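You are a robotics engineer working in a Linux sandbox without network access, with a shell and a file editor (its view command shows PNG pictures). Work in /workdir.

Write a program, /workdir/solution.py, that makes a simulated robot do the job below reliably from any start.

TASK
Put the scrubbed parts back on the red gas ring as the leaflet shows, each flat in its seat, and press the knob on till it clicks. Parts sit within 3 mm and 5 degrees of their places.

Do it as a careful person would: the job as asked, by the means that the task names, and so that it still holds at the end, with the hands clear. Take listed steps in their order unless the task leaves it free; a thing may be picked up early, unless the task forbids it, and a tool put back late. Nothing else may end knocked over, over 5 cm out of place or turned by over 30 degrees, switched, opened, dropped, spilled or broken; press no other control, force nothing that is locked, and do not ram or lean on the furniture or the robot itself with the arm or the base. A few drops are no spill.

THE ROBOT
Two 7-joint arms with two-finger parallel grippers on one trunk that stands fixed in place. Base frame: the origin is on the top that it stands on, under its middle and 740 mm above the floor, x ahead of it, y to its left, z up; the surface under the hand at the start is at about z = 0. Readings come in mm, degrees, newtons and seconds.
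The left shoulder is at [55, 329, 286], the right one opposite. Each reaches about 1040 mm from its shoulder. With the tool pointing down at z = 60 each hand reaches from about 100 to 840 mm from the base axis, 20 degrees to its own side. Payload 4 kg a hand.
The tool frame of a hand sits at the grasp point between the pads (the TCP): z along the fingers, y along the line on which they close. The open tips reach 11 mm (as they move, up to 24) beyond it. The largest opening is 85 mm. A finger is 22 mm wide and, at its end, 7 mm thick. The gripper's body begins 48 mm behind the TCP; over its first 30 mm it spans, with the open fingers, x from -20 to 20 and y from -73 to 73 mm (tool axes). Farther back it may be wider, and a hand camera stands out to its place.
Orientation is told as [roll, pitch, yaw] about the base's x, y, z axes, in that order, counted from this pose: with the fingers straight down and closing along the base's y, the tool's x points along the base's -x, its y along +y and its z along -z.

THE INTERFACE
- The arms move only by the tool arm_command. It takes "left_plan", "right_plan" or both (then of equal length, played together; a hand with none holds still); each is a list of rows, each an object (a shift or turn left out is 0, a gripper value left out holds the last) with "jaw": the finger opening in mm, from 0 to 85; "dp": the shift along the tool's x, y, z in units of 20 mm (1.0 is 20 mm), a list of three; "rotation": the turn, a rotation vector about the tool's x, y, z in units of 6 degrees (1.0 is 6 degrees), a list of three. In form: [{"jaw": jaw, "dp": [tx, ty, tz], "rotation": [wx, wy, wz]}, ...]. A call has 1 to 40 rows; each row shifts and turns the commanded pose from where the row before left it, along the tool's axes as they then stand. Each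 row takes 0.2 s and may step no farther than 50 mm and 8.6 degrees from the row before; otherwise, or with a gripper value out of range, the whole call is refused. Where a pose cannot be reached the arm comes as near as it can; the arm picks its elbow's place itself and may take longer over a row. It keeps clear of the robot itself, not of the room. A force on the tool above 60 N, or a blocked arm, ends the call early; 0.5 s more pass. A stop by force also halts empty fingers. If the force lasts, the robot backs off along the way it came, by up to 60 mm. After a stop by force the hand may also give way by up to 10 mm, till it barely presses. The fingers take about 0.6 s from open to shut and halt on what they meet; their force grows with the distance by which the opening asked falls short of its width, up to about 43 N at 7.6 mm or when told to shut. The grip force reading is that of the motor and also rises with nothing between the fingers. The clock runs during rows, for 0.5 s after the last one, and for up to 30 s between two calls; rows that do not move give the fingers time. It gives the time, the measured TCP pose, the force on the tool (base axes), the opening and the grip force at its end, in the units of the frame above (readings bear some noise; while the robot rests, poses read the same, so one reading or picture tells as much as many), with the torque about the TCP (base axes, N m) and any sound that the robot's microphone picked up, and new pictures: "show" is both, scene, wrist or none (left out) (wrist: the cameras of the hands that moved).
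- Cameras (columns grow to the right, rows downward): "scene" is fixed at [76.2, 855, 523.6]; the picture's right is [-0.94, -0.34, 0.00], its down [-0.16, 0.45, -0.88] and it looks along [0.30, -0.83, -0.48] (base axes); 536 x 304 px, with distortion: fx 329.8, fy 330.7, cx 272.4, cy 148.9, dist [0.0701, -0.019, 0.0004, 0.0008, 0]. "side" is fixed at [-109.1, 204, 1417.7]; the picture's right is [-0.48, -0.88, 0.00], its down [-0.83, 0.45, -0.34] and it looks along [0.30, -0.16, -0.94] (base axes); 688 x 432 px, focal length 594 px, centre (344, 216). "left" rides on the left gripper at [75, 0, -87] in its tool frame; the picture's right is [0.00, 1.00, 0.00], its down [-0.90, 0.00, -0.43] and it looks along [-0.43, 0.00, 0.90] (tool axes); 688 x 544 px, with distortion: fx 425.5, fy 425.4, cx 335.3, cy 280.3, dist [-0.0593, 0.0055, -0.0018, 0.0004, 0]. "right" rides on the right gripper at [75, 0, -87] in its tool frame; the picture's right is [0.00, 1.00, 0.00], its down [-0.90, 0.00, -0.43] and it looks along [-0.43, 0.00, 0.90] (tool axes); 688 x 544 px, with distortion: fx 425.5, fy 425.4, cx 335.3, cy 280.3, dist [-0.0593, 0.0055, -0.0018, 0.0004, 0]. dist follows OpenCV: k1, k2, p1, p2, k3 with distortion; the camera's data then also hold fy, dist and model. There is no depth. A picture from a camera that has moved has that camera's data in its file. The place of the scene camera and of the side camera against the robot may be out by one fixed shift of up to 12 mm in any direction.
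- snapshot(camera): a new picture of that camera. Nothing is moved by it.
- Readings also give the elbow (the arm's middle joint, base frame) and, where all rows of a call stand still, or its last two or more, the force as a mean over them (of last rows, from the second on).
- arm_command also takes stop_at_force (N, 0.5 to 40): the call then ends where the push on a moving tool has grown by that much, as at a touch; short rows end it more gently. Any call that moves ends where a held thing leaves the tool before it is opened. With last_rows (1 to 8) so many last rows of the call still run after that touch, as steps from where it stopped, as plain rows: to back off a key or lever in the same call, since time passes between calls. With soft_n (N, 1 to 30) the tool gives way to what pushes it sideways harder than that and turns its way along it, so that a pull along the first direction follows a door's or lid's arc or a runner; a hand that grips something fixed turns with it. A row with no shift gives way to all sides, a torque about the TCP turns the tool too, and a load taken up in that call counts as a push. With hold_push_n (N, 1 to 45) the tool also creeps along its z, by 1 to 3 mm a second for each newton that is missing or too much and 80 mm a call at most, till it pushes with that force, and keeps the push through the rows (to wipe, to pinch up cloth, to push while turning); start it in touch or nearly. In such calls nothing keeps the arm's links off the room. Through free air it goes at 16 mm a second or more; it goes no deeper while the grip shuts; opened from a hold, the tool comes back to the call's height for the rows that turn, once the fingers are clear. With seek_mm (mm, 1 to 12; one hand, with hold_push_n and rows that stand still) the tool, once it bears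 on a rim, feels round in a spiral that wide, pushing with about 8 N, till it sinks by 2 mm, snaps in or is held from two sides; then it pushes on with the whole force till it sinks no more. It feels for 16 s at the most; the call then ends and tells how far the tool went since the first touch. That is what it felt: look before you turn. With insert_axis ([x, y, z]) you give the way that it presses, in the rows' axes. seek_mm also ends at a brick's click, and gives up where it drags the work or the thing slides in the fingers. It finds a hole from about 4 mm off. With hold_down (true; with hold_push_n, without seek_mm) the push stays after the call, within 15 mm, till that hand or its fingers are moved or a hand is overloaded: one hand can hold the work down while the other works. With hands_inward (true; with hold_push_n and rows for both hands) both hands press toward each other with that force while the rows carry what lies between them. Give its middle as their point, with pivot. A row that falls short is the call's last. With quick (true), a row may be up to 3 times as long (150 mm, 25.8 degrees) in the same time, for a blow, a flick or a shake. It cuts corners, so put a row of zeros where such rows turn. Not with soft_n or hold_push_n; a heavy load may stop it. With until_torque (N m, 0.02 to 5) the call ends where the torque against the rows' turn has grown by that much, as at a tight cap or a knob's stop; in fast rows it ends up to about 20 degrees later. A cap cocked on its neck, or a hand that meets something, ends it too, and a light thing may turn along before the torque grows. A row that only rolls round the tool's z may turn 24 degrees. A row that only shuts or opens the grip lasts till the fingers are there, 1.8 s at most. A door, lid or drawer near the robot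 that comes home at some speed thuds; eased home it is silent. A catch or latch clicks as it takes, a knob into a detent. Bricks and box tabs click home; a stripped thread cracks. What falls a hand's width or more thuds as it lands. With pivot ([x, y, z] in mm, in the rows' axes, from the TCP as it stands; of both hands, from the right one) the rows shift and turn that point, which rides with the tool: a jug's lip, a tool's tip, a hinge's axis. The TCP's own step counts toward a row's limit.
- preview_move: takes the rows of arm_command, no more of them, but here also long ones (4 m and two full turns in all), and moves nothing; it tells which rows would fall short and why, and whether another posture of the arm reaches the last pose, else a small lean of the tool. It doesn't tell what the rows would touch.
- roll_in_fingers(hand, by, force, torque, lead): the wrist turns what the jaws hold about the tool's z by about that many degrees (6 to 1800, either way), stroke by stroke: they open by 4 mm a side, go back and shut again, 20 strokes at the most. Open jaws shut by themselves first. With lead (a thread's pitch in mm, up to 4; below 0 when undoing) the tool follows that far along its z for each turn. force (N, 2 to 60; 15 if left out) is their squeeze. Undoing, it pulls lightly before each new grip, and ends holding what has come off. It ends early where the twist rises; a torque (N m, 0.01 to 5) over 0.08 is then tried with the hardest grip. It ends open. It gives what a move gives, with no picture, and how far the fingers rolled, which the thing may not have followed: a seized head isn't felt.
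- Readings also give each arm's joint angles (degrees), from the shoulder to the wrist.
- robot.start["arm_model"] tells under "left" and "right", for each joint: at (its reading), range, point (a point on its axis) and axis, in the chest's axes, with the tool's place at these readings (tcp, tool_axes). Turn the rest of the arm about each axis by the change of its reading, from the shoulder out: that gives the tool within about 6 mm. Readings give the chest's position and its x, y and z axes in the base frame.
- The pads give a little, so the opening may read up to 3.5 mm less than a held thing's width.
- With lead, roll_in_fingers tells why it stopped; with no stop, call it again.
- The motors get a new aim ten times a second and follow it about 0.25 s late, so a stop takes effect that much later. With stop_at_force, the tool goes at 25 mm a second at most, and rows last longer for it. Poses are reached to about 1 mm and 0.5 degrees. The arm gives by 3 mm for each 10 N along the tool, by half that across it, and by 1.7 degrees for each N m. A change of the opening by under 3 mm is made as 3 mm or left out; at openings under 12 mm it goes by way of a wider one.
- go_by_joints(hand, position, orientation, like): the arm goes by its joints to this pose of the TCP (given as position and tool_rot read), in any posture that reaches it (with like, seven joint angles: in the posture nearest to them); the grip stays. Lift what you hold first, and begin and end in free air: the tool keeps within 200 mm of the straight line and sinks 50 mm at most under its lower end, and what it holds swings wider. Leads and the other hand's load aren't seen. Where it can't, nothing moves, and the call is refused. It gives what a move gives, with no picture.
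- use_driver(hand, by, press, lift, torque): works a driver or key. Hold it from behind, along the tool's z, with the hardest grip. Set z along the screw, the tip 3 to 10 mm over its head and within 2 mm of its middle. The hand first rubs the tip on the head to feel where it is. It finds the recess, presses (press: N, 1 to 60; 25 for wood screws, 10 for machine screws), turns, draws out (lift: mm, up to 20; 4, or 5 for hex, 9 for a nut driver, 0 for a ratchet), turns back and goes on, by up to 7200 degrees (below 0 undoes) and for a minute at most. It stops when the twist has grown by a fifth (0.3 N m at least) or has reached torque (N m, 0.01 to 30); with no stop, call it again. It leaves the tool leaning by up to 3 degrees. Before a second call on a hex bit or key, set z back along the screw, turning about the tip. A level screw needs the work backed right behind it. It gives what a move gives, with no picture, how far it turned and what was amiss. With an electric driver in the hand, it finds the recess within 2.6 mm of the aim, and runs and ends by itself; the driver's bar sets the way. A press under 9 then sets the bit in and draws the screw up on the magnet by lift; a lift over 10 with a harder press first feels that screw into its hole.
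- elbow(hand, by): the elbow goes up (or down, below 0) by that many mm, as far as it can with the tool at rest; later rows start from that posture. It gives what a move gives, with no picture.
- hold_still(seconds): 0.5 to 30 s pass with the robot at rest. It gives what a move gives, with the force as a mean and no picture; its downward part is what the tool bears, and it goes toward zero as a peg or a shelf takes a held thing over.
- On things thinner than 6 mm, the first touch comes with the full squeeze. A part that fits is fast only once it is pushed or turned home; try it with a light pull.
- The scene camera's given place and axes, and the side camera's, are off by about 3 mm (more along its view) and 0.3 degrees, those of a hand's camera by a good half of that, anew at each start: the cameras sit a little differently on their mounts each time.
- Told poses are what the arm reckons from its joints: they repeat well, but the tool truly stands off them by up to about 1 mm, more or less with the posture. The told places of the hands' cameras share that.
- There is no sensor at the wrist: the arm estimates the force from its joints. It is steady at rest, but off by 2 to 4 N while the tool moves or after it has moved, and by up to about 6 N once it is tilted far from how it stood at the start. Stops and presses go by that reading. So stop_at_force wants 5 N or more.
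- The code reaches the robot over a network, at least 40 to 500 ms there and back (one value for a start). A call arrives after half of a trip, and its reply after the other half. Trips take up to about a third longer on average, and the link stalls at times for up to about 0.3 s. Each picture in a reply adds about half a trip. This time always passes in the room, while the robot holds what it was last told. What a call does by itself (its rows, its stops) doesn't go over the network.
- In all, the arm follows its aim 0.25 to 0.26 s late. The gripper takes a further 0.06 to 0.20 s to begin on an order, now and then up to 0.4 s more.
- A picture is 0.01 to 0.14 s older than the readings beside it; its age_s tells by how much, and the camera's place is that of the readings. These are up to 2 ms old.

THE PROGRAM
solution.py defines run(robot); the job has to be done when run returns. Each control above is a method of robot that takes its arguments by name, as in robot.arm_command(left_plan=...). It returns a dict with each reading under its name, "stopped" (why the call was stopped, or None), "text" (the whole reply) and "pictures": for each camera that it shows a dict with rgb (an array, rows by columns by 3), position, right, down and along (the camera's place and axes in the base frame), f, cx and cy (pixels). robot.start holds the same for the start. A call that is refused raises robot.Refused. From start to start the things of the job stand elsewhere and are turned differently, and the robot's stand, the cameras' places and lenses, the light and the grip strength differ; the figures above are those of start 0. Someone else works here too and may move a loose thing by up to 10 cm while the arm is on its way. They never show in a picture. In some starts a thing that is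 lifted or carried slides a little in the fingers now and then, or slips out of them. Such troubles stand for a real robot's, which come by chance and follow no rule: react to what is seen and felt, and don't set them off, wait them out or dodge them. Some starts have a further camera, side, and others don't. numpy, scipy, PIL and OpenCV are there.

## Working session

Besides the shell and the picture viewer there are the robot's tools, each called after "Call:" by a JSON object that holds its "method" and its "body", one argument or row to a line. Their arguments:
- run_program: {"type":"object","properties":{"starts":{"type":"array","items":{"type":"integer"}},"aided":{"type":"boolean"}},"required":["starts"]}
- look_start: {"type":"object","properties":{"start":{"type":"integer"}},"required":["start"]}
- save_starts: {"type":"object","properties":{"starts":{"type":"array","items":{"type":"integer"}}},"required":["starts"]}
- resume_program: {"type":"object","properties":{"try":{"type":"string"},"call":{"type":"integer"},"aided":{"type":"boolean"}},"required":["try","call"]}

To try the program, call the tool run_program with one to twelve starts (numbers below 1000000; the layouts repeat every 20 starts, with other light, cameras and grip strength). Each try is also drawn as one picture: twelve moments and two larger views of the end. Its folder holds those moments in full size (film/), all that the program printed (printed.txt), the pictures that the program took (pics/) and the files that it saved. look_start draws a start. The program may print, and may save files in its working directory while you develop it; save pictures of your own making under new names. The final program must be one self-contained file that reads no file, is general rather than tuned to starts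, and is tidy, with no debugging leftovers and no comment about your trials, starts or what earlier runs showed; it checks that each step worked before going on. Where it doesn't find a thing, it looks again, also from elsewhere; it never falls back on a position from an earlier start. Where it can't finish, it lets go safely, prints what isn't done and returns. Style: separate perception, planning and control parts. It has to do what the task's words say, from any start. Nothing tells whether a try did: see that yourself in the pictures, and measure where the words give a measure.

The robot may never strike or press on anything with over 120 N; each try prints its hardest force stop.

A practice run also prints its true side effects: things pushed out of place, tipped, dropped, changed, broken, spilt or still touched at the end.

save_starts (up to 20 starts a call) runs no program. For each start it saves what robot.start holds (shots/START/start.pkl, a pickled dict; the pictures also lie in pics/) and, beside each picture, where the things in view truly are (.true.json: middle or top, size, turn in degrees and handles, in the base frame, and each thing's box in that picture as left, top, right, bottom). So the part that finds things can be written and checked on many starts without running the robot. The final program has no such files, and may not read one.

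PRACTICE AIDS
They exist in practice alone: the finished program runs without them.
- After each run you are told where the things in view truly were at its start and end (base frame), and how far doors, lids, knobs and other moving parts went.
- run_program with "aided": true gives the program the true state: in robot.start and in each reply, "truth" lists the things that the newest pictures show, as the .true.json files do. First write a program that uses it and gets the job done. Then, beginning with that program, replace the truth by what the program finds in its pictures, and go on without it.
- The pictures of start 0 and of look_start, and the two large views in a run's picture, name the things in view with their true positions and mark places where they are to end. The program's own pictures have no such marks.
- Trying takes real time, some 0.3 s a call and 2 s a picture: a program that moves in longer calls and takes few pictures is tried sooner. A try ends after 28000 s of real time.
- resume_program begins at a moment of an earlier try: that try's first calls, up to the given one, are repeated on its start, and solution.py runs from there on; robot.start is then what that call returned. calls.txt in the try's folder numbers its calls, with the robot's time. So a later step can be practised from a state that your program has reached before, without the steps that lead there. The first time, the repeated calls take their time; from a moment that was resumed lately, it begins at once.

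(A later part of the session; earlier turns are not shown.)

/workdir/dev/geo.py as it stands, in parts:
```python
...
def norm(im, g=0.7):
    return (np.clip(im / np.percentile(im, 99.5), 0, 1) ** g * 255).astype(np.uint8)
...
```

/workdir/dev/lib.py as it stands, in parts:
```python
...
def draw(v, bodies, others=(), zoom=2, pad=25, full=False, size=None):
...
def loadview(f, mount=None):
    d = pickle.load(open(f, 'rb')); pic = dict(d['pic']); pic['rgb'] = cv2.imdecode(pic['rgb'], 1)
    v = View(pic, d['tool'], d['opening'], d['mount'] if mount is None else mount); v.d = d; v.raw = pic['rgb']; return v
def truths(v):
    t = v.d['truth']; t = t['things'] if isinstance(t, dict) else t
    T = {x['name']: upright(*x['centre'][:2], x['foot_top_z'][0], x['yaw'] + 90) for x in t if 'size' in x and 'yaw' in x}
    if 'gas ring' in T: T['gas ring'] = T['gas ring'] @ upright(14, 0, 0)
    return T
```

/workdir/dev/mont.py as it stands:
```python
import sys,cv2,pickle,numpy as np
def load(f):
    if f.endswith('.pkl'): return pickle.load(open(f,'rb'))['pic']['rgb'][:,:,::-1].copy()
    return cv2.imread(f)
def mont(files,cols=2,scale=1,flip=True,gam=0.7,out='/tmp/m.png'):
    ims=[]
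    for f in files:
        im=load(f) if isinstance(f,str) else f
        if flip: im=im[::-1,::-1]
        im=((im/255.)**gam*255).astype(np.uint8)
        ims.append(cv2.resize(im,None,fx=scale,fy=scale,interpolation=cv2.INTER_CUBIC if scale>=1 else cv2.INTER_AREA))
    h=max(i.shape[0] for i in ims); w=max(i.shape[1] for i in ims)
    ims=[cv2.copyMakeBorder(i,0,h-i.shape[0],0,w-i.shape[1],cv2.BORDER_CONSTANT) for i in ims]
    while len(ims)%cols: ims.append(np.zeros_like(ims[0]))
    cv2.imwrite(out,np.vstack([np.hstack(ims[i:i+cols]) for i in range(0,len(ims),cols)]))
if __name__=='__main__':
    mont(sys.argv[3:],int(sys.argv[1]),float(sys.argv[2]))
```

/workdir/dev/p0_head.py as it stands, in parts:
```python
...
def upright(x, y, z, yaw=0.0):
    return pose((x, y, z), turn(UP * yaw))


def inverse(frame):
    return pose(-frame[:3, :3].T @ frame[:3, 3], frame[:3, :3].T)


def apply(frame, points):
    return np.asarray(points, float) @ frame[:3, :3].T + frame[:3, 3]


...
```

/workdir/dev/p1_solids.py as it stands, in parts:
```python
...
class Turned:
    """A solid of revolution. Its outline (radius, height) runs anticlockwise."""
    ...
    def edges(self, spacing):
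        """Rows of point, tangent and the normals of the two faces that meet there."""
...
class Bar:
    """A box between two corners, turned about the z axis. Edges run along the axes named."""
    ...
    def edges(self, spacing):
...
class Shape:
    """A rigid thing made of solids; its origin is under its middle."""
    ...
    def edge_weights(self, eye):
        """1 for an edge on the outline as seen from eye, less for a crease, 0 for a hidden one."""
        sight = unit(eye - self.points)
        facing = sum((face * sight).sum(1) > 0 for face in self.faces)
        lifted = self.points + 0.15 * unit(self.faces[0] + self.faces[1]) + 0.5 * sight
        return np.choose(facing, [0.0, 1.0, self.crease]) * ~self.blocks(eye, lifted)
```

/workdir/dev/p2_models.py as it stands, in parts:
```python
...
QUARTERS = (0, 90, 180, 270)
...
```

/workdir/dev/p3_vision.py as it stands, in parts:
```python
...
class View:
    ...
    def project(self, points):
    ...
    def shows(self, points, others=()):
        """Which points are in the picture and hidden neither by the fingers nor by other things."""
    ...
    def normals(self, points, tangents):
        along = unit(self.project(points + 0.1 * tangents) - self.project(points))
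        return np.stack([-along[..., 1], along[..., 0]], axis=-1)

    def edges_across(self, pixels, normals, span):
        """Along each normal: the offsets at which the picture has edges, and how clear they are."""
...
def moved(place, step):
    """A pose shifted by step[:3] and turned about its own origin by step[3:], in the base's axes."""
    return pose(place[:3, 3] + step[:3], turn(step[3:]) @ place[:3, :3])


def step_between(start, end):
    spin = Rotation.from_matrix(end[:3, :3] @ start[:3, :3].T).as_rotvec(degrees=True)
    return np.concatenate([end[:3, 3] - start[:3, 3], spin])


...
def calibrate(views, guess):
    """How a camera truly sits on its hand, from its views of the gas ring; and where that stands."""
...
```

```bash
cd /workdir/dev; cat > joint.py <<'E'
from lib import *
import scipy.sparse as sp
from scipy.sparse.linalg import spsolve
def joint(builders, params, views, bodies, fixed=(), iters=8, slack=(0.4,0.4,0.4,0.05,0.05,0.05), psig=1.0, w0=2.5):
    """builders: name->fn(**params[name]); views: list of (view, mountkey, [body keys]); bodies: key->[name, home pose, prior6]"""
    P={n:dict(p) for n,p in params.items()}; idx={}; N=0; prior=[]
    for n in P:
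        for k in P[n]:
            if (n,k) not in fixed: idx[n,k]=N; N+=1; prior.append(psig)
    def block(key,sig):
        nonlocal N
        if key not in idx: idx[key]=N; N+=6; prior.extend(np.maximum(sig,1e-3))
    for i,(v,m,bs) in enumerate(views):
        block(('m',m),(3,3,4,.3,.3,.3)); block(('v',i),slack)
        for b in bs: block(('b',b),bodies[b][2])
    prior=np.array(prior,float); x=np.zeros(N); base=[v.camera.copy() for v,_,_ in views]
    g6=lambda key:x[idx[key]:idx[key]+6]
    for it in range(iters):
        cur={n:{k:P[n][k]+(x[idx[n,k]] if (n,k) in idx else 0) for k in P[n]} for n in P}
        S={n:builders[n](**cur[n]) for n in P}; dP={}
        for n in P:
            dP[n]=[]
            for k in P[n]:
                if (n,k) not in idx: continue
                for e in (1e-4,-1e-4):
                    S2=builders[n](**{**cur[n],k:cur[n][k]+e})
                    if len(S2.points)==len(S[n].points): break
                dP[n].append((idx[n,k],(S2.points-S[n].points)/e))
        H=np.diag(prior**-2.); g=-x*prior**-2.; width=max(.8,w0-.4*it); sc={}
        for i,(v,m,bs) in enumerate(views):
            v.camera=base[i]@moved(np.eye(4),g6(('m',m))+g6(('v',i)))
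            pl={b:moved(bodies[b][1],g6(('b',b))) for b in bs}
            for b in bs:
                n=bodies[b][0]; s=S[n]; place=pl[b]
                w=s.edge_weights(apply(inverse(place),v.camera[:3,3])); ii=np.flatnonzero(w)
                oth=[(S[bodies[o][0]],pl[o]) for o in bs if o!=b and np.linalg.norm(pl[o][:2,3]-place[:2,3])<200]
                ii=ii[v.shows(apply(place,s.points[ii]),oth)]
                if len(ii)<12: continue
                X=apply(place,s.points[ii]); uv=v.project(X); nn=v.normals(X,s.tangents[ii]@place[:3,:3].T)
                pull=np.stack([((v.project(X+.1*a)-uv)*nn).sum(1)*10 for a in np.eye(3)],1)
                off,cl=v.edges_across(uv,nn,7); worth=cl*np.exp(-.5*(off/width)**2); bb=np.arange(len(X)),worth.argmax(1)
                pc=pull@v.camera[:3,:3]; Xc=apply(inverse(v.camera),X); Jc=-np.hstack([pc,np.radians(np.cross(Xc,pc))])
                J=np.hstack([Jc,Jc,pull,np.radians(np.cross(X-place[:3,3],pull))]+[((pull@place[:3,:3])*d[ii]).sum(1)[:,None] for _,d in dP[n]])
                cols=np.r_[idx['m',m]+np.arange(6),idx['v',i]+np.arange(6),idx['b',b]+np.arange(6),[c for c,_ in dP[n]]].astype(int)
                ww=worth[bb]*w[ii]; H[np.ix_(cols,cols)]+=(J.T*ww)@J; g[cols]+=(J.T*ww)@off[bb]
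                sc.setdefault(n,[]).append(ww.sum()/w[ii].sum())
        x=x+np.linalg.solve(H,g)
    sd=np.sqrt(np.diag(np.linalg.inv(H)))
    for n in P: print(n,'score %.2f'%np.mean(sc.get(n,[0])),len(sc.get(n,[])),' '.join(f'{k}={P[n][k]+x[idx[n,k]]:.2f}({sd[idx[n,k]]:.2f})' for k in P[n] if (n,k) in idx))
    return x,idx,cur
E
cat > t3.py <<'E'
from joint import *
def ring(back=118.2,front=-160.8,half=124.8,plate=62,c=77,bore=13.6,R=33.6,ch=3,top=80,cup=10.3,cupi=8,cuph=5,sx=-128.3,sr=3.9,sh=13,bch=15):
    op=lambda o,**k: Turned([(r,plate+h) for r,h in o],**k)
    return Shape([Bar((front,-half,0),(back,half,plate-1),along=''),Bar((front,-half,plate-1),(back,half,plate),along='xy'),
      op([(bore,0),(R,0),(R,top-plate-ch),(R-ch,top-plate),(bch,top-plate),(bore,top-plate-1.5)],hidden=(0,1)),
      op([(0,0),(sr,0),(sr,sh-1.2),(sr-1.2,sh),(0,sh)],at=(sx,0)),
      *[op([(6.5,0),(cup,0),(cup,cuph),(cupi,cuph),(6.5,3.5)],at=(a*c,b*c),hidden=(0,)) for a in(-1,1) for b in(-1,1)]],crease=.8)
def dish(hole=34.5,R=84,ri=76,h=14,fl=2): return Shape([Turned([(hole,0),(80,0),(80,h-2),(R,h-2),(R,h),(ri,h),(ri,fl),(hole,fl)],hidden=(1,2,6))],spacing=4)
def base(R=46,z0=12,z1=18,ro=31.5,ri=29,zr=21.3,t=15,h=36,b=8): return Shape([Turned([(0,0),(12.7,0),(12.7,z0),(R,z0),(R,z1),(ro,z1),(ro,zr-1),(ro-1,zr),(ri,zr),(ri,z1),(t,z1),(t,h),(b+1.5,h),(b,h-1.5),(b,26),(0,26)],hidden=(2,5,9,10,14))])
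def crown(ri=32.3,R=47,z1=14,lip=35.5,h=18): return Shape([Turned([(ri,0),(R,0),(R,z1),(lip,z1),(lip,h-1),(lip-1,h),(ri,h)],hidden=(3,))])
def cover(R=49,z1=7,rt=46,h=10,ri=31,z0=4): return Shape([Turned([(36.5,0),(R,0),(R,z1),(rt,h),(ri,h),(ri,z0),(36.5,z0)],hidden=(6,))],crease=.3)
def small(R=17,z0=9,z1=21,lip=11,h=25): return Shape([Turned([(0,0),(7.3,0),(7.3,z0),(R,z0),(R,z1),(lip,z1),(lip,h-1.3),(lip-1.3,h),(0,h)],hidden=(2,5))],spacing=2)
def cap(R=19.5,z1=7.5,rt=17,h=10): return Shape([Turned([(12,0),(R,0),(R,z1),(rt,h),(0,h),(0,4),(12,4)],hidden=(6,))],spacing=2,crease=.3)
def knob(R=17.8,z1=17.5,rt=15.5,h=20): return Shape([Turned([(0,0),(R,0),(R,z1),(rt,h),(0,h)])],spacing=2,crease=.3)
def trivet(ri=45,R=53,z0=5,h=16,s0=20,w=2,sz=8): return Shape([Turned([(ri,z0),(R,z0),(R,h),(ri,h)]),*[Bar((s0,-w,sz),(ri,w,h),y+45,'x') for y in QUARTERS]],spacing=2.5)
def support(c=77,w=3.7,f0=32,f1=38,r0=36,r1=80.4,z0=66,h=75.7,lr=5.7,l0=2.3,ri=74): return Shape([*[Bar((c-w,-74,f0),(c+w,74,f1),y,'y') for y in QUARTERS],*[Bar((r0,-w,z0),(r1,w,h),y,'xy') for y in QUARTERS],*[Bar((ri,-w,f1),(r1,w,z0+.5),y,'z') for y in QUARTERS],*[Turned([(0,l0),(lr,l0),(lr,34),(0,34)],at=(a*c,b*c),hidden=(2,)) for a in(-1,1) for b in(-1,1)]],spacing=4,crease=.1)
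B={'gas ring':ring,'drip dish':dish,'burner base':base,'large crown':crown,'cover ring':cover,'small crown':small,'burner cap':cap,'control knob':knob,'pot trivet':trivet,'pan support':support}
import inspect
P={n:{k:p.default for k,p in inspect.signature(f).parameters.items()} for n,f in B.items()}
if __name__=='__main__':
  views=[];bodies={}
  for s in (0,9,12):
    for name,first in (('right',1),('left',8)):
      vs=[loadview(f'../runs/006_start{s}/v{i:03d}.pkl') for i in range(first,first+7)]
      T={}
      for v in vs: T.update(truths(v))
      for n in B:
          if n in T: bodies[s,n]=[n,T[n],(1,1,0,0,0,.3) if n=='gas ring' else (.3,.3,0,0,0,.3)]
      m,_,_=calibrate(vs[:5],T['gas ring']); m[2,3]-=2
      for v in vs: v.camera=v.told@m
      print(s,name,step_between(np.eye(4),m))
      views+=[(v,(s,name),[(s,n) for n in B if n in T]) for v in vs]
  fixed=[('gas ring','top')]+[(n,'h') for n in B]
  x,idx,cur=joint(B,P,views,bodies,fixed,iters=9)
  for k in idx:
    if k[0]=='m' or k[0]=='b' and k[1][1] in('gas ring','pan support'): print(k,x[idx[k]:idx[k]+6])
  print(np.array([x[idx[k]:idx[k]+6] for k in idx if k[0]=='v']).std(0))
E
time python3 t3.py
```

```text
0 right [0.34 0.53 0.06 0.06 0.19 0.02]
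0 left [-0.04  0.67  4.5   0.06 -0.1   0.34]
9 right [ 0.55  0.36 -2.81 -0.01  0.08  0.1 ]
9 left [ 0.9  -0.36 -1.06  0.09 -0.04  0.09]
12 right [-0.36  0.73  0.6  -0.08  0.07  0.12]
12 left [ 1.5   0.17 -1.45 -0.07 -0.06 -0.03]
gas ring score 0.67 30 back=119.43(0.05) front=-162.81(0.06) half=126.35(0.04) plate=61.87(0.05) c=77.16(0.03) bore=13.87(0.03) R=33.97(0.02) ch=3.00(0.02) cup=9.45(0.02) cupi=7.18(0.02) cuph=4.79(0.05) sx=-129.92(0.05) sr=3.91(0.02) sh=13.33(0.11) bch=15.17(0.02)
drip dish score 0.73 28 hole=34.86(0.03) R=84.01(0.03) ri=76.01(0.03) fl=1.23(0.07)
burner base score 0.75 18 R=46.09(0.03) z0=18.86(0.09) z1=19.01(0.08) ro=31.00(0.03) ri=30.34(0.05) zr=20.91(0.08) t=14.96(0.05) b=8.09(0.05)
large crown score 0.70 18 ri=32.87(0.04) R=46.95(0.03) z1=13.67(0.09) lip=35.07(0.04)
cover ring score 0.77 6 R=48.73(0.06) z1=8.05(0.23) rt=45.86(0.08) ri=31.93(0.06) z0=4.04(0.28)
small crown score 0.71 9 R=16.80(0.06) z0=9.72(0.18) z1=21.25(0.19) lip=10.47(0.08)
burner cap score 0.77 9 R=19.30(0.06) z1=7.31(0.28) rt=17.99(0.11)
control knob score 0.81 6 R=17.72(0.06) z1=17.79(0.40) rt=17.09(0.10)
pot trivet score 0.78 8 ri=44.87(0.04) R=53.01(0.04) z0=6.19(0.13) s0=20.00(1.00) w=1.42(0.04) sz=8.80(0.35)
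pan support score 0.91 21 c=77.97(0.03) w=3.68(0.02) f0=31.26(0.09) f1=37.03(0.08) r0=36.31(0.10) r1=81.22(0.08) z0=65.47(0.17) lr=5.68(0.08) l0=1.51(0.19) ri=74.98(0.17)
('m', (0, 'right')) [ 0.12  1.27 -0.56  0.05 -0.02  0.12]
('b', (0, 'gas ring')) [-0.3  -0.09  0.   -0.   -0.   -0.04]
('b', (0, 'pan support')) [-0.37  0.35 -0.   -0.   -0.   -0.08]
('m', (0, 'left')) [ 0.5   0.28 -0.88  0.08  0.13 -0.19]
('m', (9, 'right')) [ 0.07  0.39 -0.99 -0.05 -0.14 -0.02]
('b', (9, 'gas ring')) [-0.03  0.13  0.   -0.   -0.    0.1 ]
('b', (9, 'pan support')) [-0.07  0.38 -0.   -0.   -0.    0.37]
('m', (9, 'left')) [-0.72  0.21 -0.98  0.04  0.09 -0.07]
('m', (12, 'right')) [-0.3   0.49 -1.16  0.08 -0.14  0.06]
('b', (12, 'gas ring')) [-0.07 -0.14  0.   -0.   -0.    0.18]
('b', (12, 'pan support')) [ 0.05  0.23  0.   -0.   -0.   -0.32]
('m', (12, 'left')) [ 0.33  0.15 -1.11  0.02  0.04  0.07]
[0.26 0.29 0.29 0.06 0.04 0.04]
real	0m22.149s
user	0m24.103s
sys	0m0.352s
```

```bash
cd /workdir/dev; cat > t4.py <<'E'
from t3 import *
P['gas ring'].update(back=119.4,front=-162.8,half=126.35,c=78,bore=14,R=34,cup=10,cupi=7.2,sx=-130,sr=4)
P['pan support'].update(c=78,r1=81.5,ri=75,f0=31,f1=37)
P['cover ring'].update(ri=32,z1=8); P['large crown'].update(ri=33,lip=35); P['drip dish'].update(hole=35,fl=1.5); P['pot trivet'].update(w=1.5,z0=6)
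P['burner base'].update(z1=19,z0=13,ro=32,ri=30,zr=22)
views=[];bodies={}
for s in (0,9,12):
    for name,first in (('right',1),('left',8)):
      vs=[loadview(f'../runs/006_start{s}/v{i:03d}.pkl') for i in range(first,first+7)]
      T={}
      for v in vs: T.update(truths(v))
      for n in B:
          if n in T: bodies[s,n]=[n,T[n],(1,1,0,0,0,.3) if n=='gas ring' else (.3,.3,0,0,0,.3)]
      for v in vs: v.camera=v.told@upright(0,0,-1)
      views+=[(v,(s,name),[(s,n) for n in B if n in T]) for v in vs]
fixed=[('gas ring','top')]+[(n,'h') for n in B]
x,idx,cur=joint(B,P,views,bodies,fixed,iters=10,w0=3)
for k in idx:
    if k[0]=='m' or k[0]=='b' and k[1][1] in('gas ring',): print(k,x[idx[k]:idx[k]+6])
print(np.array([x[idx[k]:idx[k]+6] for k in idx if k[0]=='v']).std(0))
S={n:B[n](**cur[n]) for n in B}
pl=lambda b:moved(bodies[b][1],x[idx['b',b]:idx['b',b]+6])
ims=[]
for i in (16,17,23):
    v=views[i][0]; G=pl((9,'gas ring'))
    im=draw(v,[(S['gas ring'],G)],zoom=6,full=True)[::-1,::-1]
    for p in ((0,0,70),(78,78,62),(78,-78,62),(-130,0,68)):
        u,w=(v.project(apply(G,p))*6).astype(int); r=420 if p[0]==0 else 210
        c=cv2.copyMakeBorder(np.ascontiguousarray(im),3000,3000,3000,3000,0)[w+3000-r:w+3000+r,u+3000-r:u+3000+r]
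        ims.append(cv2.resize(c,(420,420),interpolation=cv2.INTER_AREA) if c.shape[:2]==(2*r,2*r) else np.zeros((420,420,3),np.uint8))
mont(ims,4,1,True,1)
E
time python3 t4.py
```

```text
gas ring score 0.66 30 back=119.42(0.05) front=-162.86(0.06) half=126.36(0.04) plate=61.94(0.05) c=77.32(0.03) bore=14.05(0.03) R=33.98(0.02) ch=2.99(0.02) cup=9.41(0.02) cupi=7.05(0.02) cuph=4.32(0.05) sx=-129.97(0.05) sr=3.92(0.02) sh=13.29(0.11) bch=15.17(0.02)
drip dish score 0.73 28 hole=34.88(0.03) R=84.04(0.03) ri=76.04(0.03) fl=1.24(0.07)
burner base score 0.75 18 R=46.12(0.03) z0=18.89(0.09) z1=19.02(0.08) ro=31.75(0.03) ri=30.14(0.04) zr=20.52(0.07) t=14.96(0.05) b=8.07(0.05)
large crown score 0.73 18 ri=33.08(0.04) R=46.96(0.03) z1=13.79(0.09) lip=34.22(0.04)
cover ring score 0.79 6 R=48.92(0.06) z1=7.20(0.23) rt=46.19(0.08) ri=31.99(0.06) z0=8.79(0.26)
small crown score 0.71 9 R=16.80(0.06) z0=9.78(0.19) z1=21.48(0.19) lip=10.54(0.07)
burner cap score 0.74 9 R=18.79(0.08) z1=6.83(0.44) rt=18.99(0.07)
control knob score 0.86 6 R=17.33(0.09) z1=17.36(0.54) rt=17.56(0.06)
pot trivet score 0.83 8 ri=44.90(0.04) R=53.05(0.04) z0=6.22(0.13) s0=20.00(1.00) w=1.49(0.04) sz=15.37(0.19)
pan support score 0.91 21 c=77.98(0.03) w=3.68(0.02) f0=31.29(0.09) f1=37.06(0.08) r0=36.32(0.10) r1=81.25(0.08) z0=65.49(0.17) lr=5.69(0.08) l0=1.54(0.19) ri=75.06(0.17)
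('m', (0, 'right')) [0.48 1.85 0.41 0.12 0.17 0.13]
('b', (0, 'gas ring')) [-0.27 -0.01  0.    0.   -0.   -0.04]
('m', (0, 'left')) [0.44 1.07 4.49 0.14 0.03 0.14]
('m', (9, 'right')) [ 0.65  0.82 -2.88 -0.05 -0.05  0.08]
('b', (9, 'gas ring')) [ 0.04  0.2   0.    0.   -0.    0.09]
('m', (9, 'left')) [ 0.12  0.02 -1.14  0.13  0.05  0.02]
('m', (12, 'right')) [-0.67  1.28  0.37  0.02 -0.06  0.18]
('b', (12, 'gas ring')) [-0.03 -0.08  0.   -0.   -0.    0.17]
('m', (12, 'left')) [ 1.79  0.42 -1.65 -0.05 -0.02  0.03]
[0.26 0.29 0.3  0.06 0.04 0.04]
real	0m23.975s
user	0m22.990s
sys	0m0.954s
```

View /tmp/m.png

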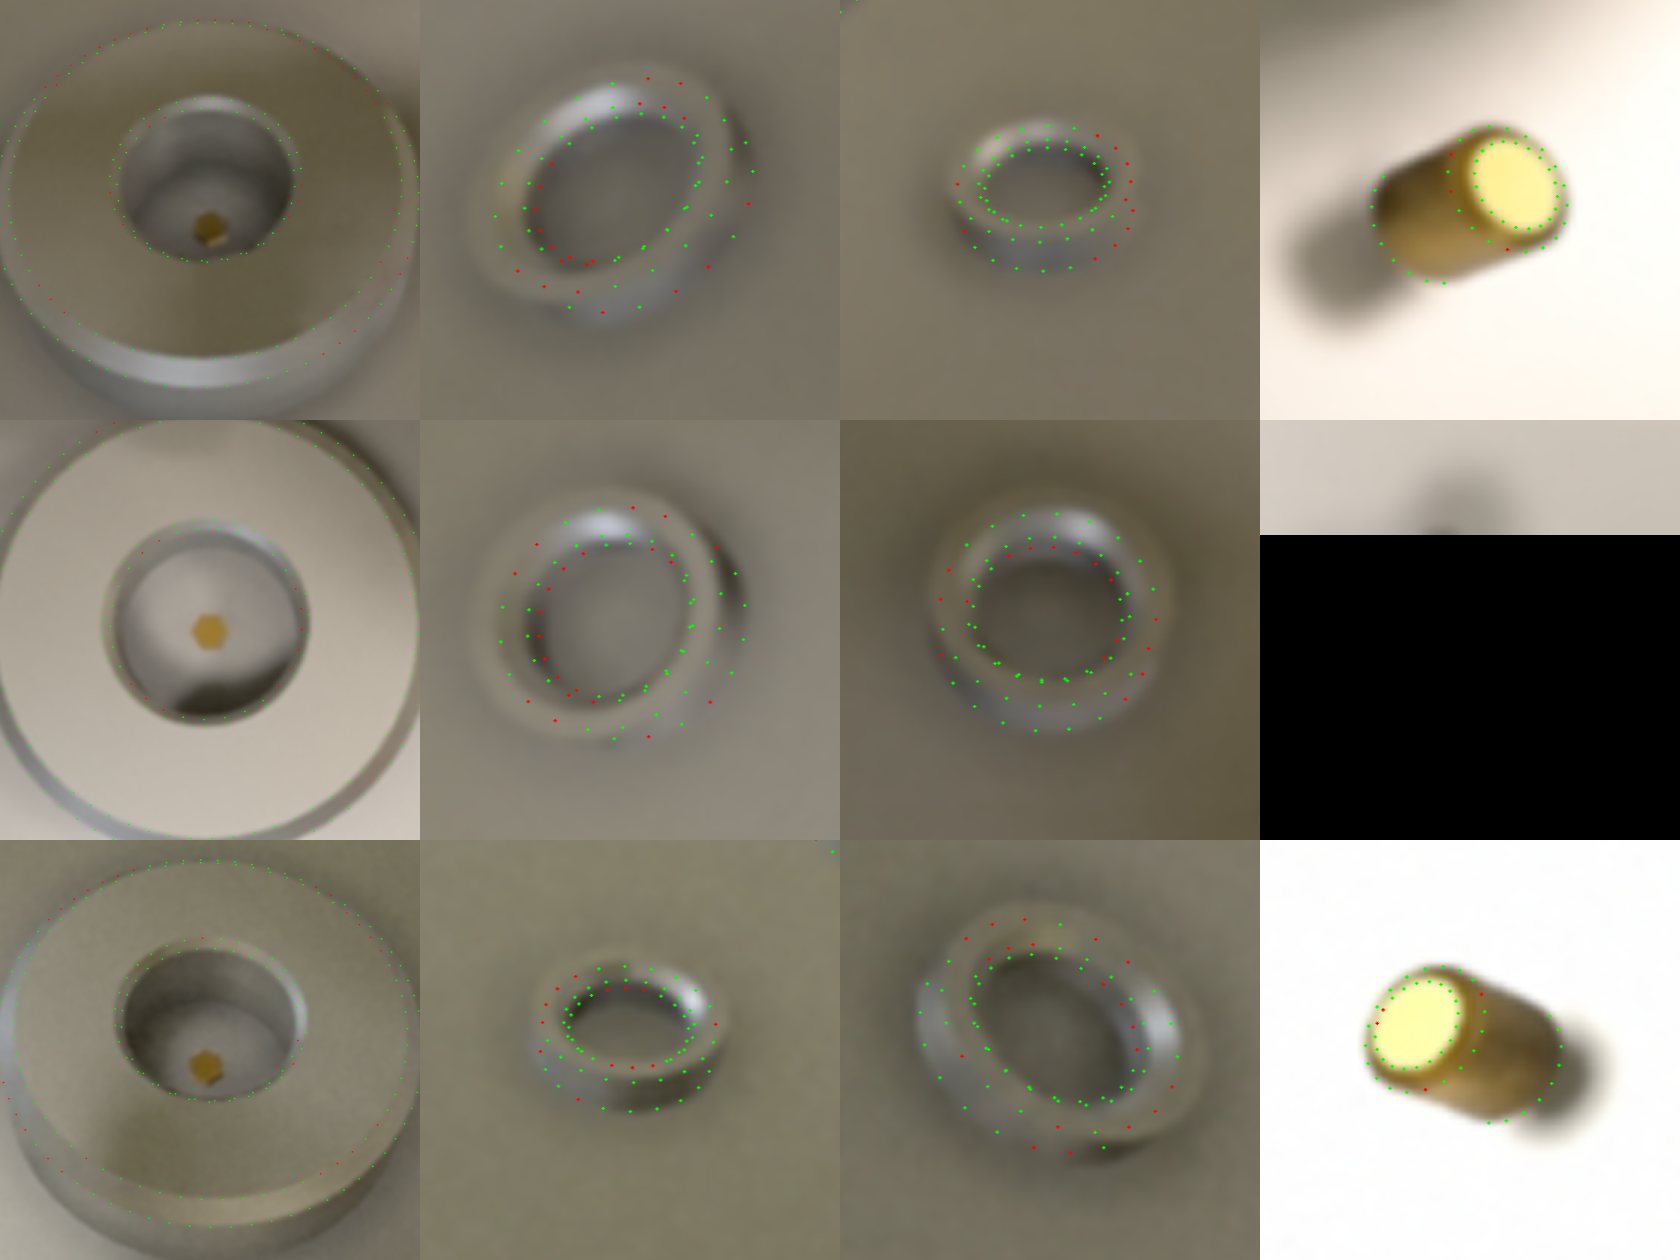

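```bash
cd /workdir/dev; cat > t5.py <<'E'
from t3 import *
def ring2(back=119.4,front=-162.8,half=126.36,plate=62,c=78,bore=14,R=34,ch=3,top=80,cup=10.5,cupi=8.5,cupw=7,cupz=3.5,cuph=5,sx=-130,sr=4,sh=13.3,bch=15.3,bz=1.5,bR=34):
    op=lambda o,**k: Turned([(r,plate+h) for r,h in o],**k)
    return Shape([Bar((front,-half,0),(back,half,plate-1),along=''),Bar((front,-half,plate-1),(back,half,plate),along='xy'),
      op([(bore,0),(bR,0),(R,top-plate-ch),(R-ch,top-plate),(bch,top-plate),(bore,top-plate-bz)],hidden=(0,)),
      op([(0,0),(sr,0),(sr,sh-1.2),(sr-1.2,sh),(0,sh)],at=(sx,0)),
      *[op([(cupw,0),(cup,0),(cup,cuph),(cupi,cuph),(cupw,cupz)],at=(a*c,b*c),hidden=(0,)) for a in(-1,1) for b in(-1,1)]],crease=.8)
B['gas ring']=ring2; P['gas ring']={k:p.default for k,p in inspect.signature(ring2).parameters.items()}
P['pan support'].update(c=78,r1=81.5,ri=75,f0=31,f1=37)
P['cover ring'].update(ri=32,z1=8); P['large crown'].update(ri=33,lip=35); P['drip dish'].update(hole=35,fl=1.5); P['pot trivet'].update(w=1.5,z0=6)
P['burner base'].update(z1=19,z0=13,ro=32,ri=30,zr=22)
views=[];bodies={}
M={(0,'right'):[0.48,1.85,-0.6,0.12,0.17,0.13],(0,'left'):[0.44,1.07,3.49,0.14,0.03,0.14],(9,'right'):[ 0.65,0.82,-3.88,-0.05,-0.05,0.08],(9,'left'):[0.12,0.02,-2.14,0.13,0.05,0.02],(12,'right'):[-0.67,1.28,-0.63,0.02,-0.06,0.18],(12,'left'):[1.79,0.42,-2.65,-0.05,-0.02,0.03]}
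for s in (0,9,12):
    for name,first in (('right',1),('left',8)):
      vs=[loadview(f'../runs/006_start{s}/v{i:03d}.pkl') for i in range(first,first+7)]
      T={}
      for v in vs: T.update(truths(v))
      for n in B:
          if n in T: bodies[s,n]=[n,T[n],(1,1,0,0,0,.3) if n=='gas ring' else (.3,.3,0,0,0,.3)]
      for v in vs: v.camera=v.told@moved(np.eye(4),np.array(M[s,name]))
      views+=[(v,(s,name),[(s,n) for n in B if n in T]) for v in vs]
fixed=[('gas ring','top'),('gas ring','c')]+[(n,'h') for n in B]
x,idx,cur=joint(B,P,views,bodies,fixed,iters=10,w0=1.5)
for k in idx:
    if k[0]=='m' or k[0]=='b' and k[1][1] in('gas ring',): print(k,x[idx[k]:idx[k]+6])
print(np.array([x[idx[k]:idx[k]+6] for k in idx if k[0]=='v']).std(0))
S={n:B[n](**cur[n]) for n in B}
pl=lambda b:moved(bodies[b][1],x[idx['b',b]:idx['b',b]+6])
ims=[]
for i in (16,17,23):
    v=views[i][0]; G=pl((9,'gas ring'))
    im=draw(v,[(S['gas ring'],G)],zoom=6,full=True)[::-1,::-1]
    for p in ((0,0,70),(78,78,62),(78,-78,62),(-163,0,62)):
        u,w=(v.project(apply(G,p))*6).astype(int); r=520 if p[0]==0 else 210
        c=cv2.copyMakeBorder(np.ascontiguousarray(im),3000,3000,3000,3000,0)[w+3000-r:w+3000+r,u+3000-r:u+3000+r]
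        ims.append(cv2.resize(c,(420,420),interpolation=cv2.INTER_AREA) if c.shape[:2]==(2*r,2*r) else np.zeros((420,420,3),np.uint8))
mont(ims,4,1,True,1)
E
time python3 t5.py
```

```text
gas ring score 0.69 30 back=119.59(0.04) front=-162.99(0.04) half=126.50(0.03) plate=61.69(0.05) bore=13.97(0.03) R=34.00(0.02) ch=3.02(0.02) cup=10.46(0.01) cupi=8.24(0.02) cupw=7.17(0.02) cupz=2.81(0.07) cuph=5.38(0.05) sx=-130.06(0.04) sr=3.92(0.02) sh=13.35(0.11) bch=15.17(0.02) bz=2.25(0.09) bR=33.89(0.04)
drip dish score 0.74 28 hole=34.87(0.03) R=84.01(0.03) ri=76.00(0.03) fl=1.25(0.07)
burner base score 0.68 18 R=46.01(0.03) z0=16.66(0.14) z1=19.01(0.08) ro=32.20(0.03) ri=30.23(0.04) zr=20.83(0.07) t=14.96(0.05) b=8.04(0.05)
large crown score 0.71 18 ri=32.88(0.04) R=46.96(0.03) z1=13.67(0.09) lip=35.04(0.04)
cover ring score 0.77 6 R=48.72(0.06) z1=8.19(0.23) rt=45.86(0.08) ri=31.93(0.06) z0=4.09(0.28)
small crown score 0.72 9 R=16.80(0.06) z0=9.79(0.18) z1=21.32(0.19) lip=10.54(0.07)
burner cap score 0.77 9 R=19.29(0.06) z1=7.35(0.28) rt=17.96(0.11)
control knob score 0.81 6 R=17.79(0.06) z1=17.34(0.35) rt=14.89(0.14)
pot trivet score 0.79 8 ri=44.86(0.04) R=53.00(0.04) z0=6.22(0.13) s0=20.00(1.00) w=1.45(0.04) sz=8.00(0.26)
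pan support score 0.91 21 c=77.99(0.03) w=3.68(0.02) f0=31.27(0.09) f1=37.05(0.08) r0=36.33(0.10) r1=81.25(0.08) z0=65.45(0.17) lr=5.68(0.08) l0=1.52(0.19) ri=75.02(0.17)
('m', (0, 'right')) [ 0.   -0.09 -0.02 -0.02 -0.    0.01]
('b', (0, 'gas ring')) [-0.27 -0.09  0.   -0.   -0.   -0.05]
('m', (0, 'left')) [-0.04 -0.13  0.06 -0.    0.    0.01]
('m', (9, 'right')) [-0.04 -0.08 -0.03 -0.01 -0.    0.01]
('b', (9, 'gas ring')) [-0.    0.14  0.   -0.   -0.    0.09]
('m', (9, 'left')) [ 0.02 -0.16  0.04 -0.01 -0.   -0.  ]
('m', (12, 'right')) [-0.05 -0.05 -0.03 -0.02 -0.    0.  ]
('b', (12, 'gas ring')) [-0.08 -0.15  0.   -0.   -0.    0.18]
('m', (12, 'left')) [ 0.1  -0.08  0.03  0.01 -0.02  0.01]
[0.26 0.31 0.27 0.06 0.04 0.04]
real	0m24.507s
user	0m30.257s
sys	0m1.040s
```

View /tmp/m.png

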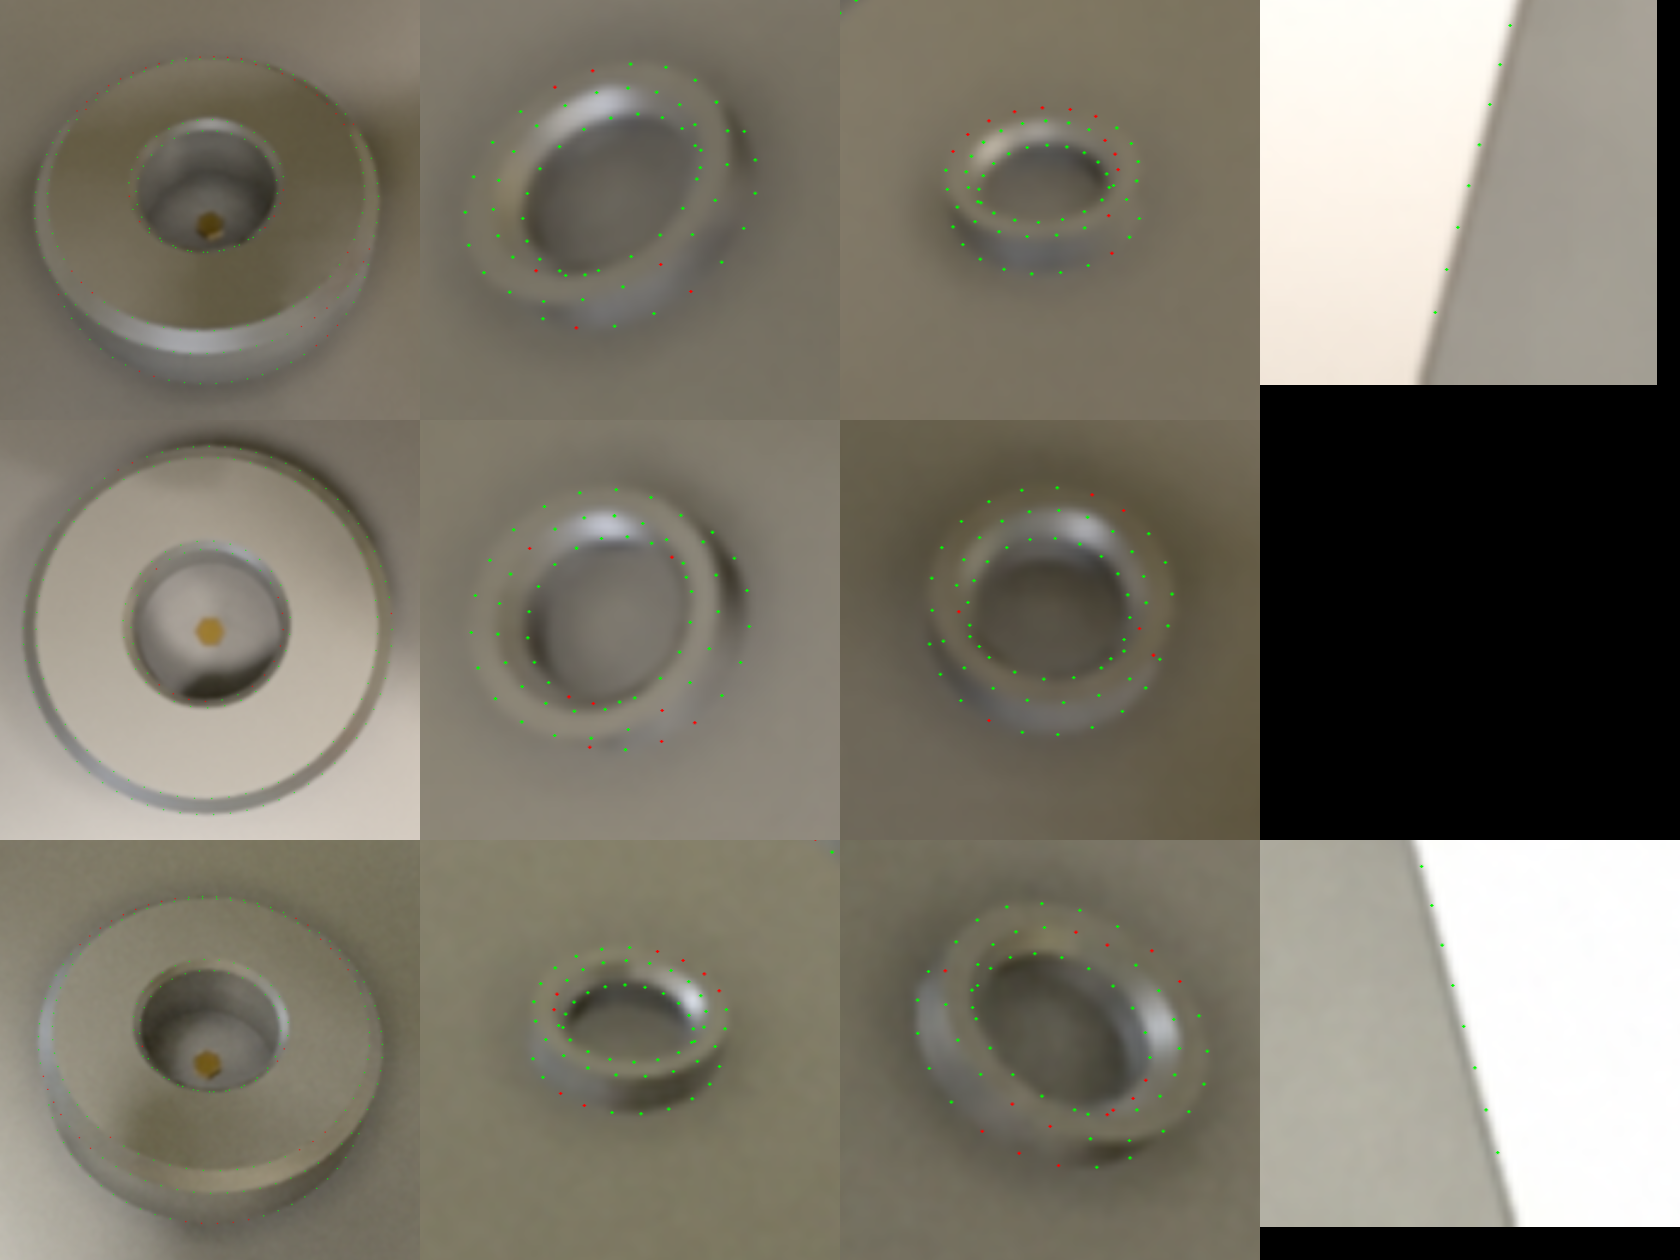

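```bash
cd /workdir/dev; ls ../runs/003_start0 ../runs/004_start1 | head -80; cat > t6.py <<'E'
from lib import *
v=loadview('../runs/006_start9/v013.pkl')
def wire(v,z=2):
    im=cv2.resize((np.clip(v.rgb/np.percentile(v.rgb,90),0,1)**.5*255)[:,:,::-1].astype(np.uint8),None,fx=z,fy=z,interpolation=cv2.INTER_CUBIC)
    for i,b in enumerate(v.gripper):
        if b.low[1]<0 and i: continue
        P=b.edges(1.0)[:,0]; uv=(v.project(apply(v.tool,P))+.5)*z-.5
        for x,y in uv: cv2.circle(im,(int(x),int(y)),1,[(255,255,255),(0,0,255),(0,255,0),(255,0,0),(0,255,255)][(i-1)%4+1 if i else 0],-1)
    return im
mont([wire(v)[560:]],1,1.3,True,1)
E
python3 t6.py
```

```text
../runs/003_start0:
burner base_held.pkl
burner base_pre.pkl
burner base_side.pkl
burner base_under40.pkl
burner base_under80.pkl
burner cap_held.pkl
burner cap_pre.pkl
burner cap_side.pkl
burner cap_under40.pkl
burner cap_under80.pkl
calls.txt
control knob_held.pkl
control knob_pre.pkl
control knob_side.pkl
control knob_under40.pkl
control knob_under80.pkl
cover ring_held.pkl
cover ring_pre.pkl
cover ring_side.pkl
cover ring_under40.pkl
cover ring_under80.pkl
drip dish_held.pkl
drip dish_pre.pkl
drip dish_side.pkl
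drip dish_under40.pkl
drip dish_under80.pkl
film
film.png
large crown_held.pkl
large crown_pre.pkl
large crown_side.pkl
large crown_under40.pkl
large crown_under80.pkl
pics
pot trivet_held.pkl
pot trivet_pre.pkl
pot trivet_side.pkl
pot trivet_under40.pkl
pot trivet_under80.pkl
printed.txt
small crown_held.pkl
small crown_pre.pkl
small crown_side.pkl
small crown_under40.pkl
small crown_under80.pkl
solution.py

../runs/004_start1:
burner base0.pkl
burner base1.pkl
burner base2.pkl
burner cap0.pkl
burner cap1.pkl
burner cap2.pkl
calls.txt
control knob0.pkl
control knob1.pkl
control knob2.pkl
cover ring0.pkl
cover ring1.pkl
cover ring2.pkl
drip dish0.pkl
drip dish1.pkl
drip dish2.pkl
film
film.png
large crown0.pkl
large crown1.pkl
large crown2.pkl
pics
pot trivet0.pkl
pot trivet1.pkl
pot trivet2.pkl
printed.txt
ring0.pkl
ring1.pkl
ring2.pkl
ring3.pkl
ring4.pkl
```

View /tmp/m.png

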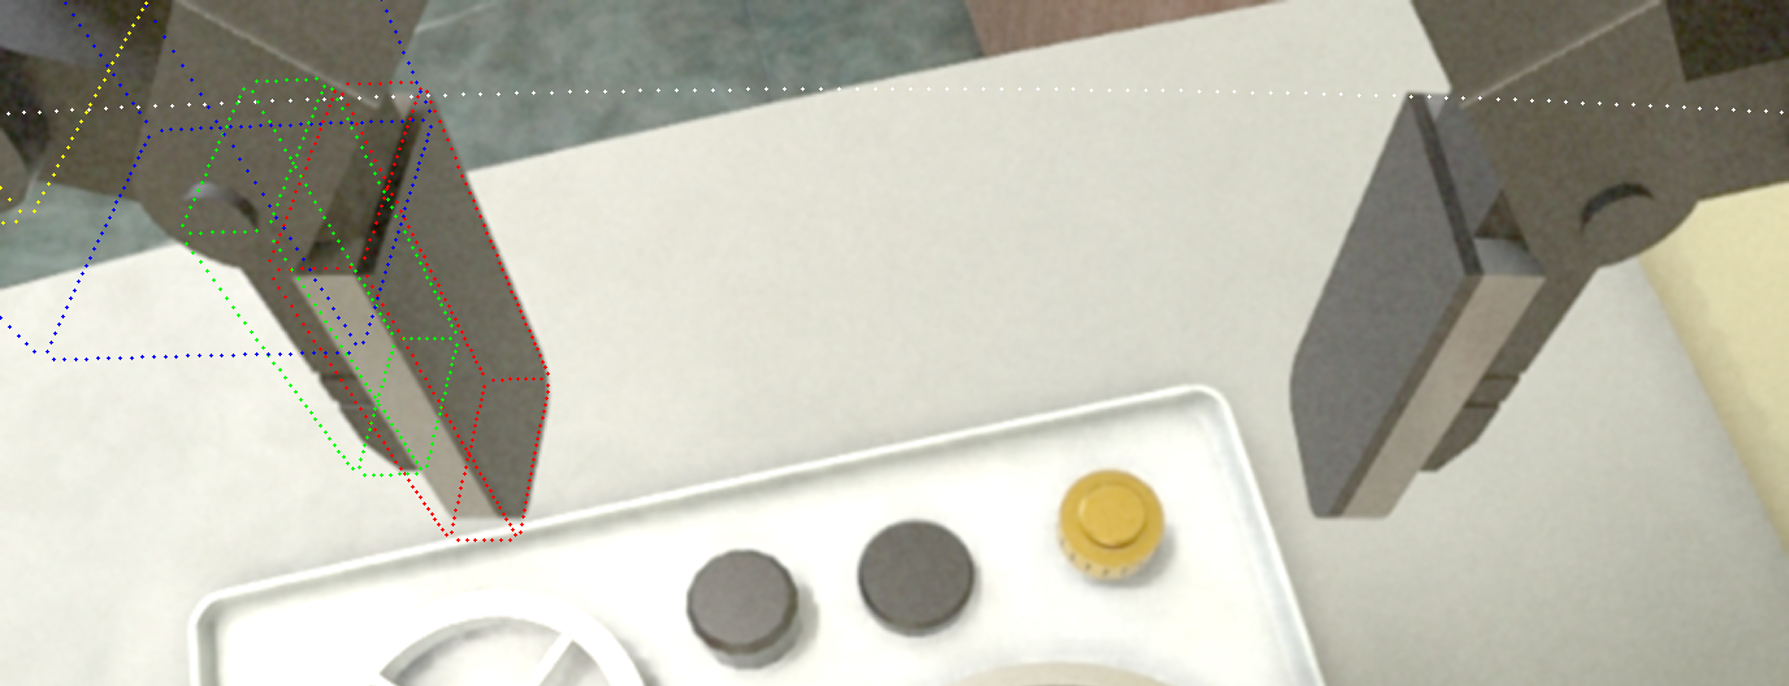

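```bash
cd /workdir/dev; cat > t7.py <<'E'
from lib import *
ims=[]
for n in ('burner base','small crown','large crown','pot trivet'):
    for k in ('side','under40'):
        d=pickle.load(open(f'../runs/003_start0/{n}_{k}.pkl','rb')); ims.append(d['pic']['rgb'][:,:,::-1].copy())
mont(ims,4,.7,True,.55)
print(d.keys())
E
python3 t7.py; cat e2.py
```

```text
dict_keys(['pic', 'p', 'R', 'truth'])
def tip(w): return 11 + np.sqrt(57.5**2 - (w/2 - 5.5)**2) - 44
def run(robot):
    L, R = Arm(robot, 'left'), Arm(robot, 'right')
    T = {t['name']: t for t in robot.start['truth']['things']} if isinstance(robot.start['truth'], dict) else {t['name']: t for t in robot.start['truth']}
    def show(H, O, name, off, pitch, yaw, w, low, opening):
        c = np.array(T[name]['centre'], float)
        Q = rot(0, pitch, yaw)
        g = c + off * Q[:, 1]
        g[2] = low + 11 * np.sin(np.radians(abs(pitch)))
        p = g - tip(w) * Q[:, 2]
        H.go(p + [0, 0, 130], Q, jaw=opening)
        H.go(p + [0, 0, 30], Q)
        H.go(p, Q, stop_at_force=10)
        H.shot(name + '_pre')
        H.jaw(0, 3)
        H.go(p + [0, 0, 130], Q, step=20)
        r = robot.hold_still(seconds=1); print('WEIGHT', name, r[H.side + '_ft_force'], r[H.side + '_wrist_torque'], r[H.side + '_opening'])
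        H.shot(name + '_held')
        s = 1 if H.side == 'left' else -1
        rel = Q.T @ (c - p)
        M = np.array([430, 70 * s, 330.])
        Q0 = rot(0, pitch, 0)
        H.go(M - Q0 @ rel, Q0)
        big = name in ('drip dish', 'pan support')
        QO = rot(90 * s, 0, 0)
        O.view(M, 290 if big else 200, QO, name + '_side')
        for a in (40, 80):
            Q1 = rot(-a * s, pitch, 0)
            H.go(M - Q1 @ rel, Q1)
            O.shot(name + f'_under{a}')
        H.go(M - Q0 @ rel, Q0)
        O.go([360, -260 * s, 330], QO)
        H.go(p + [0, 0, 130], Q)
        H.go(p + [0, 0, 10], Q)
        H.go(p, Q, stop_at_force=10)
        H.jaw(opening, 2)
        H.go(p + [0, 0, 150], Q)
    L.last = robot.go_by_joints(hand='left', position=[400, 300, 300], orientation=[0, 0, 20], like=[10, 10, 10, 100, 0, 70, -150])
    print(L.last['text'])
    R.go([360, -260, 330], rot(90, 0, 0))
    show(L, R, 'burner base', 0, 15, 0, 27, 28, 50)
    show(L, R, 'control knob', 0, 0, 30, 36, 9, 55)
    show(L, R, 'burner cap', 0, 0, 30, 39, 6, 55)
    show(L, R, 'small crown', 0, 0, 30, 34, 14, 55)
    show(L, R, 'pot trivet', 48, 15, 30, 8, 9, 28)
    show(L, R, 'drip dish', 80, 0, 15, 8, 8, 28)
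    R.go([380, -260, 300], rot(0, 0, -20))
    L.go([360, 260, 330], rot(-90, 0, 0))
    show(R, L, 'large crown', -39, 15, -15, 16, 7, 34)
    show(R, L, 'cover ring', -40, 10, -40, 18, 5.5, 36)
```

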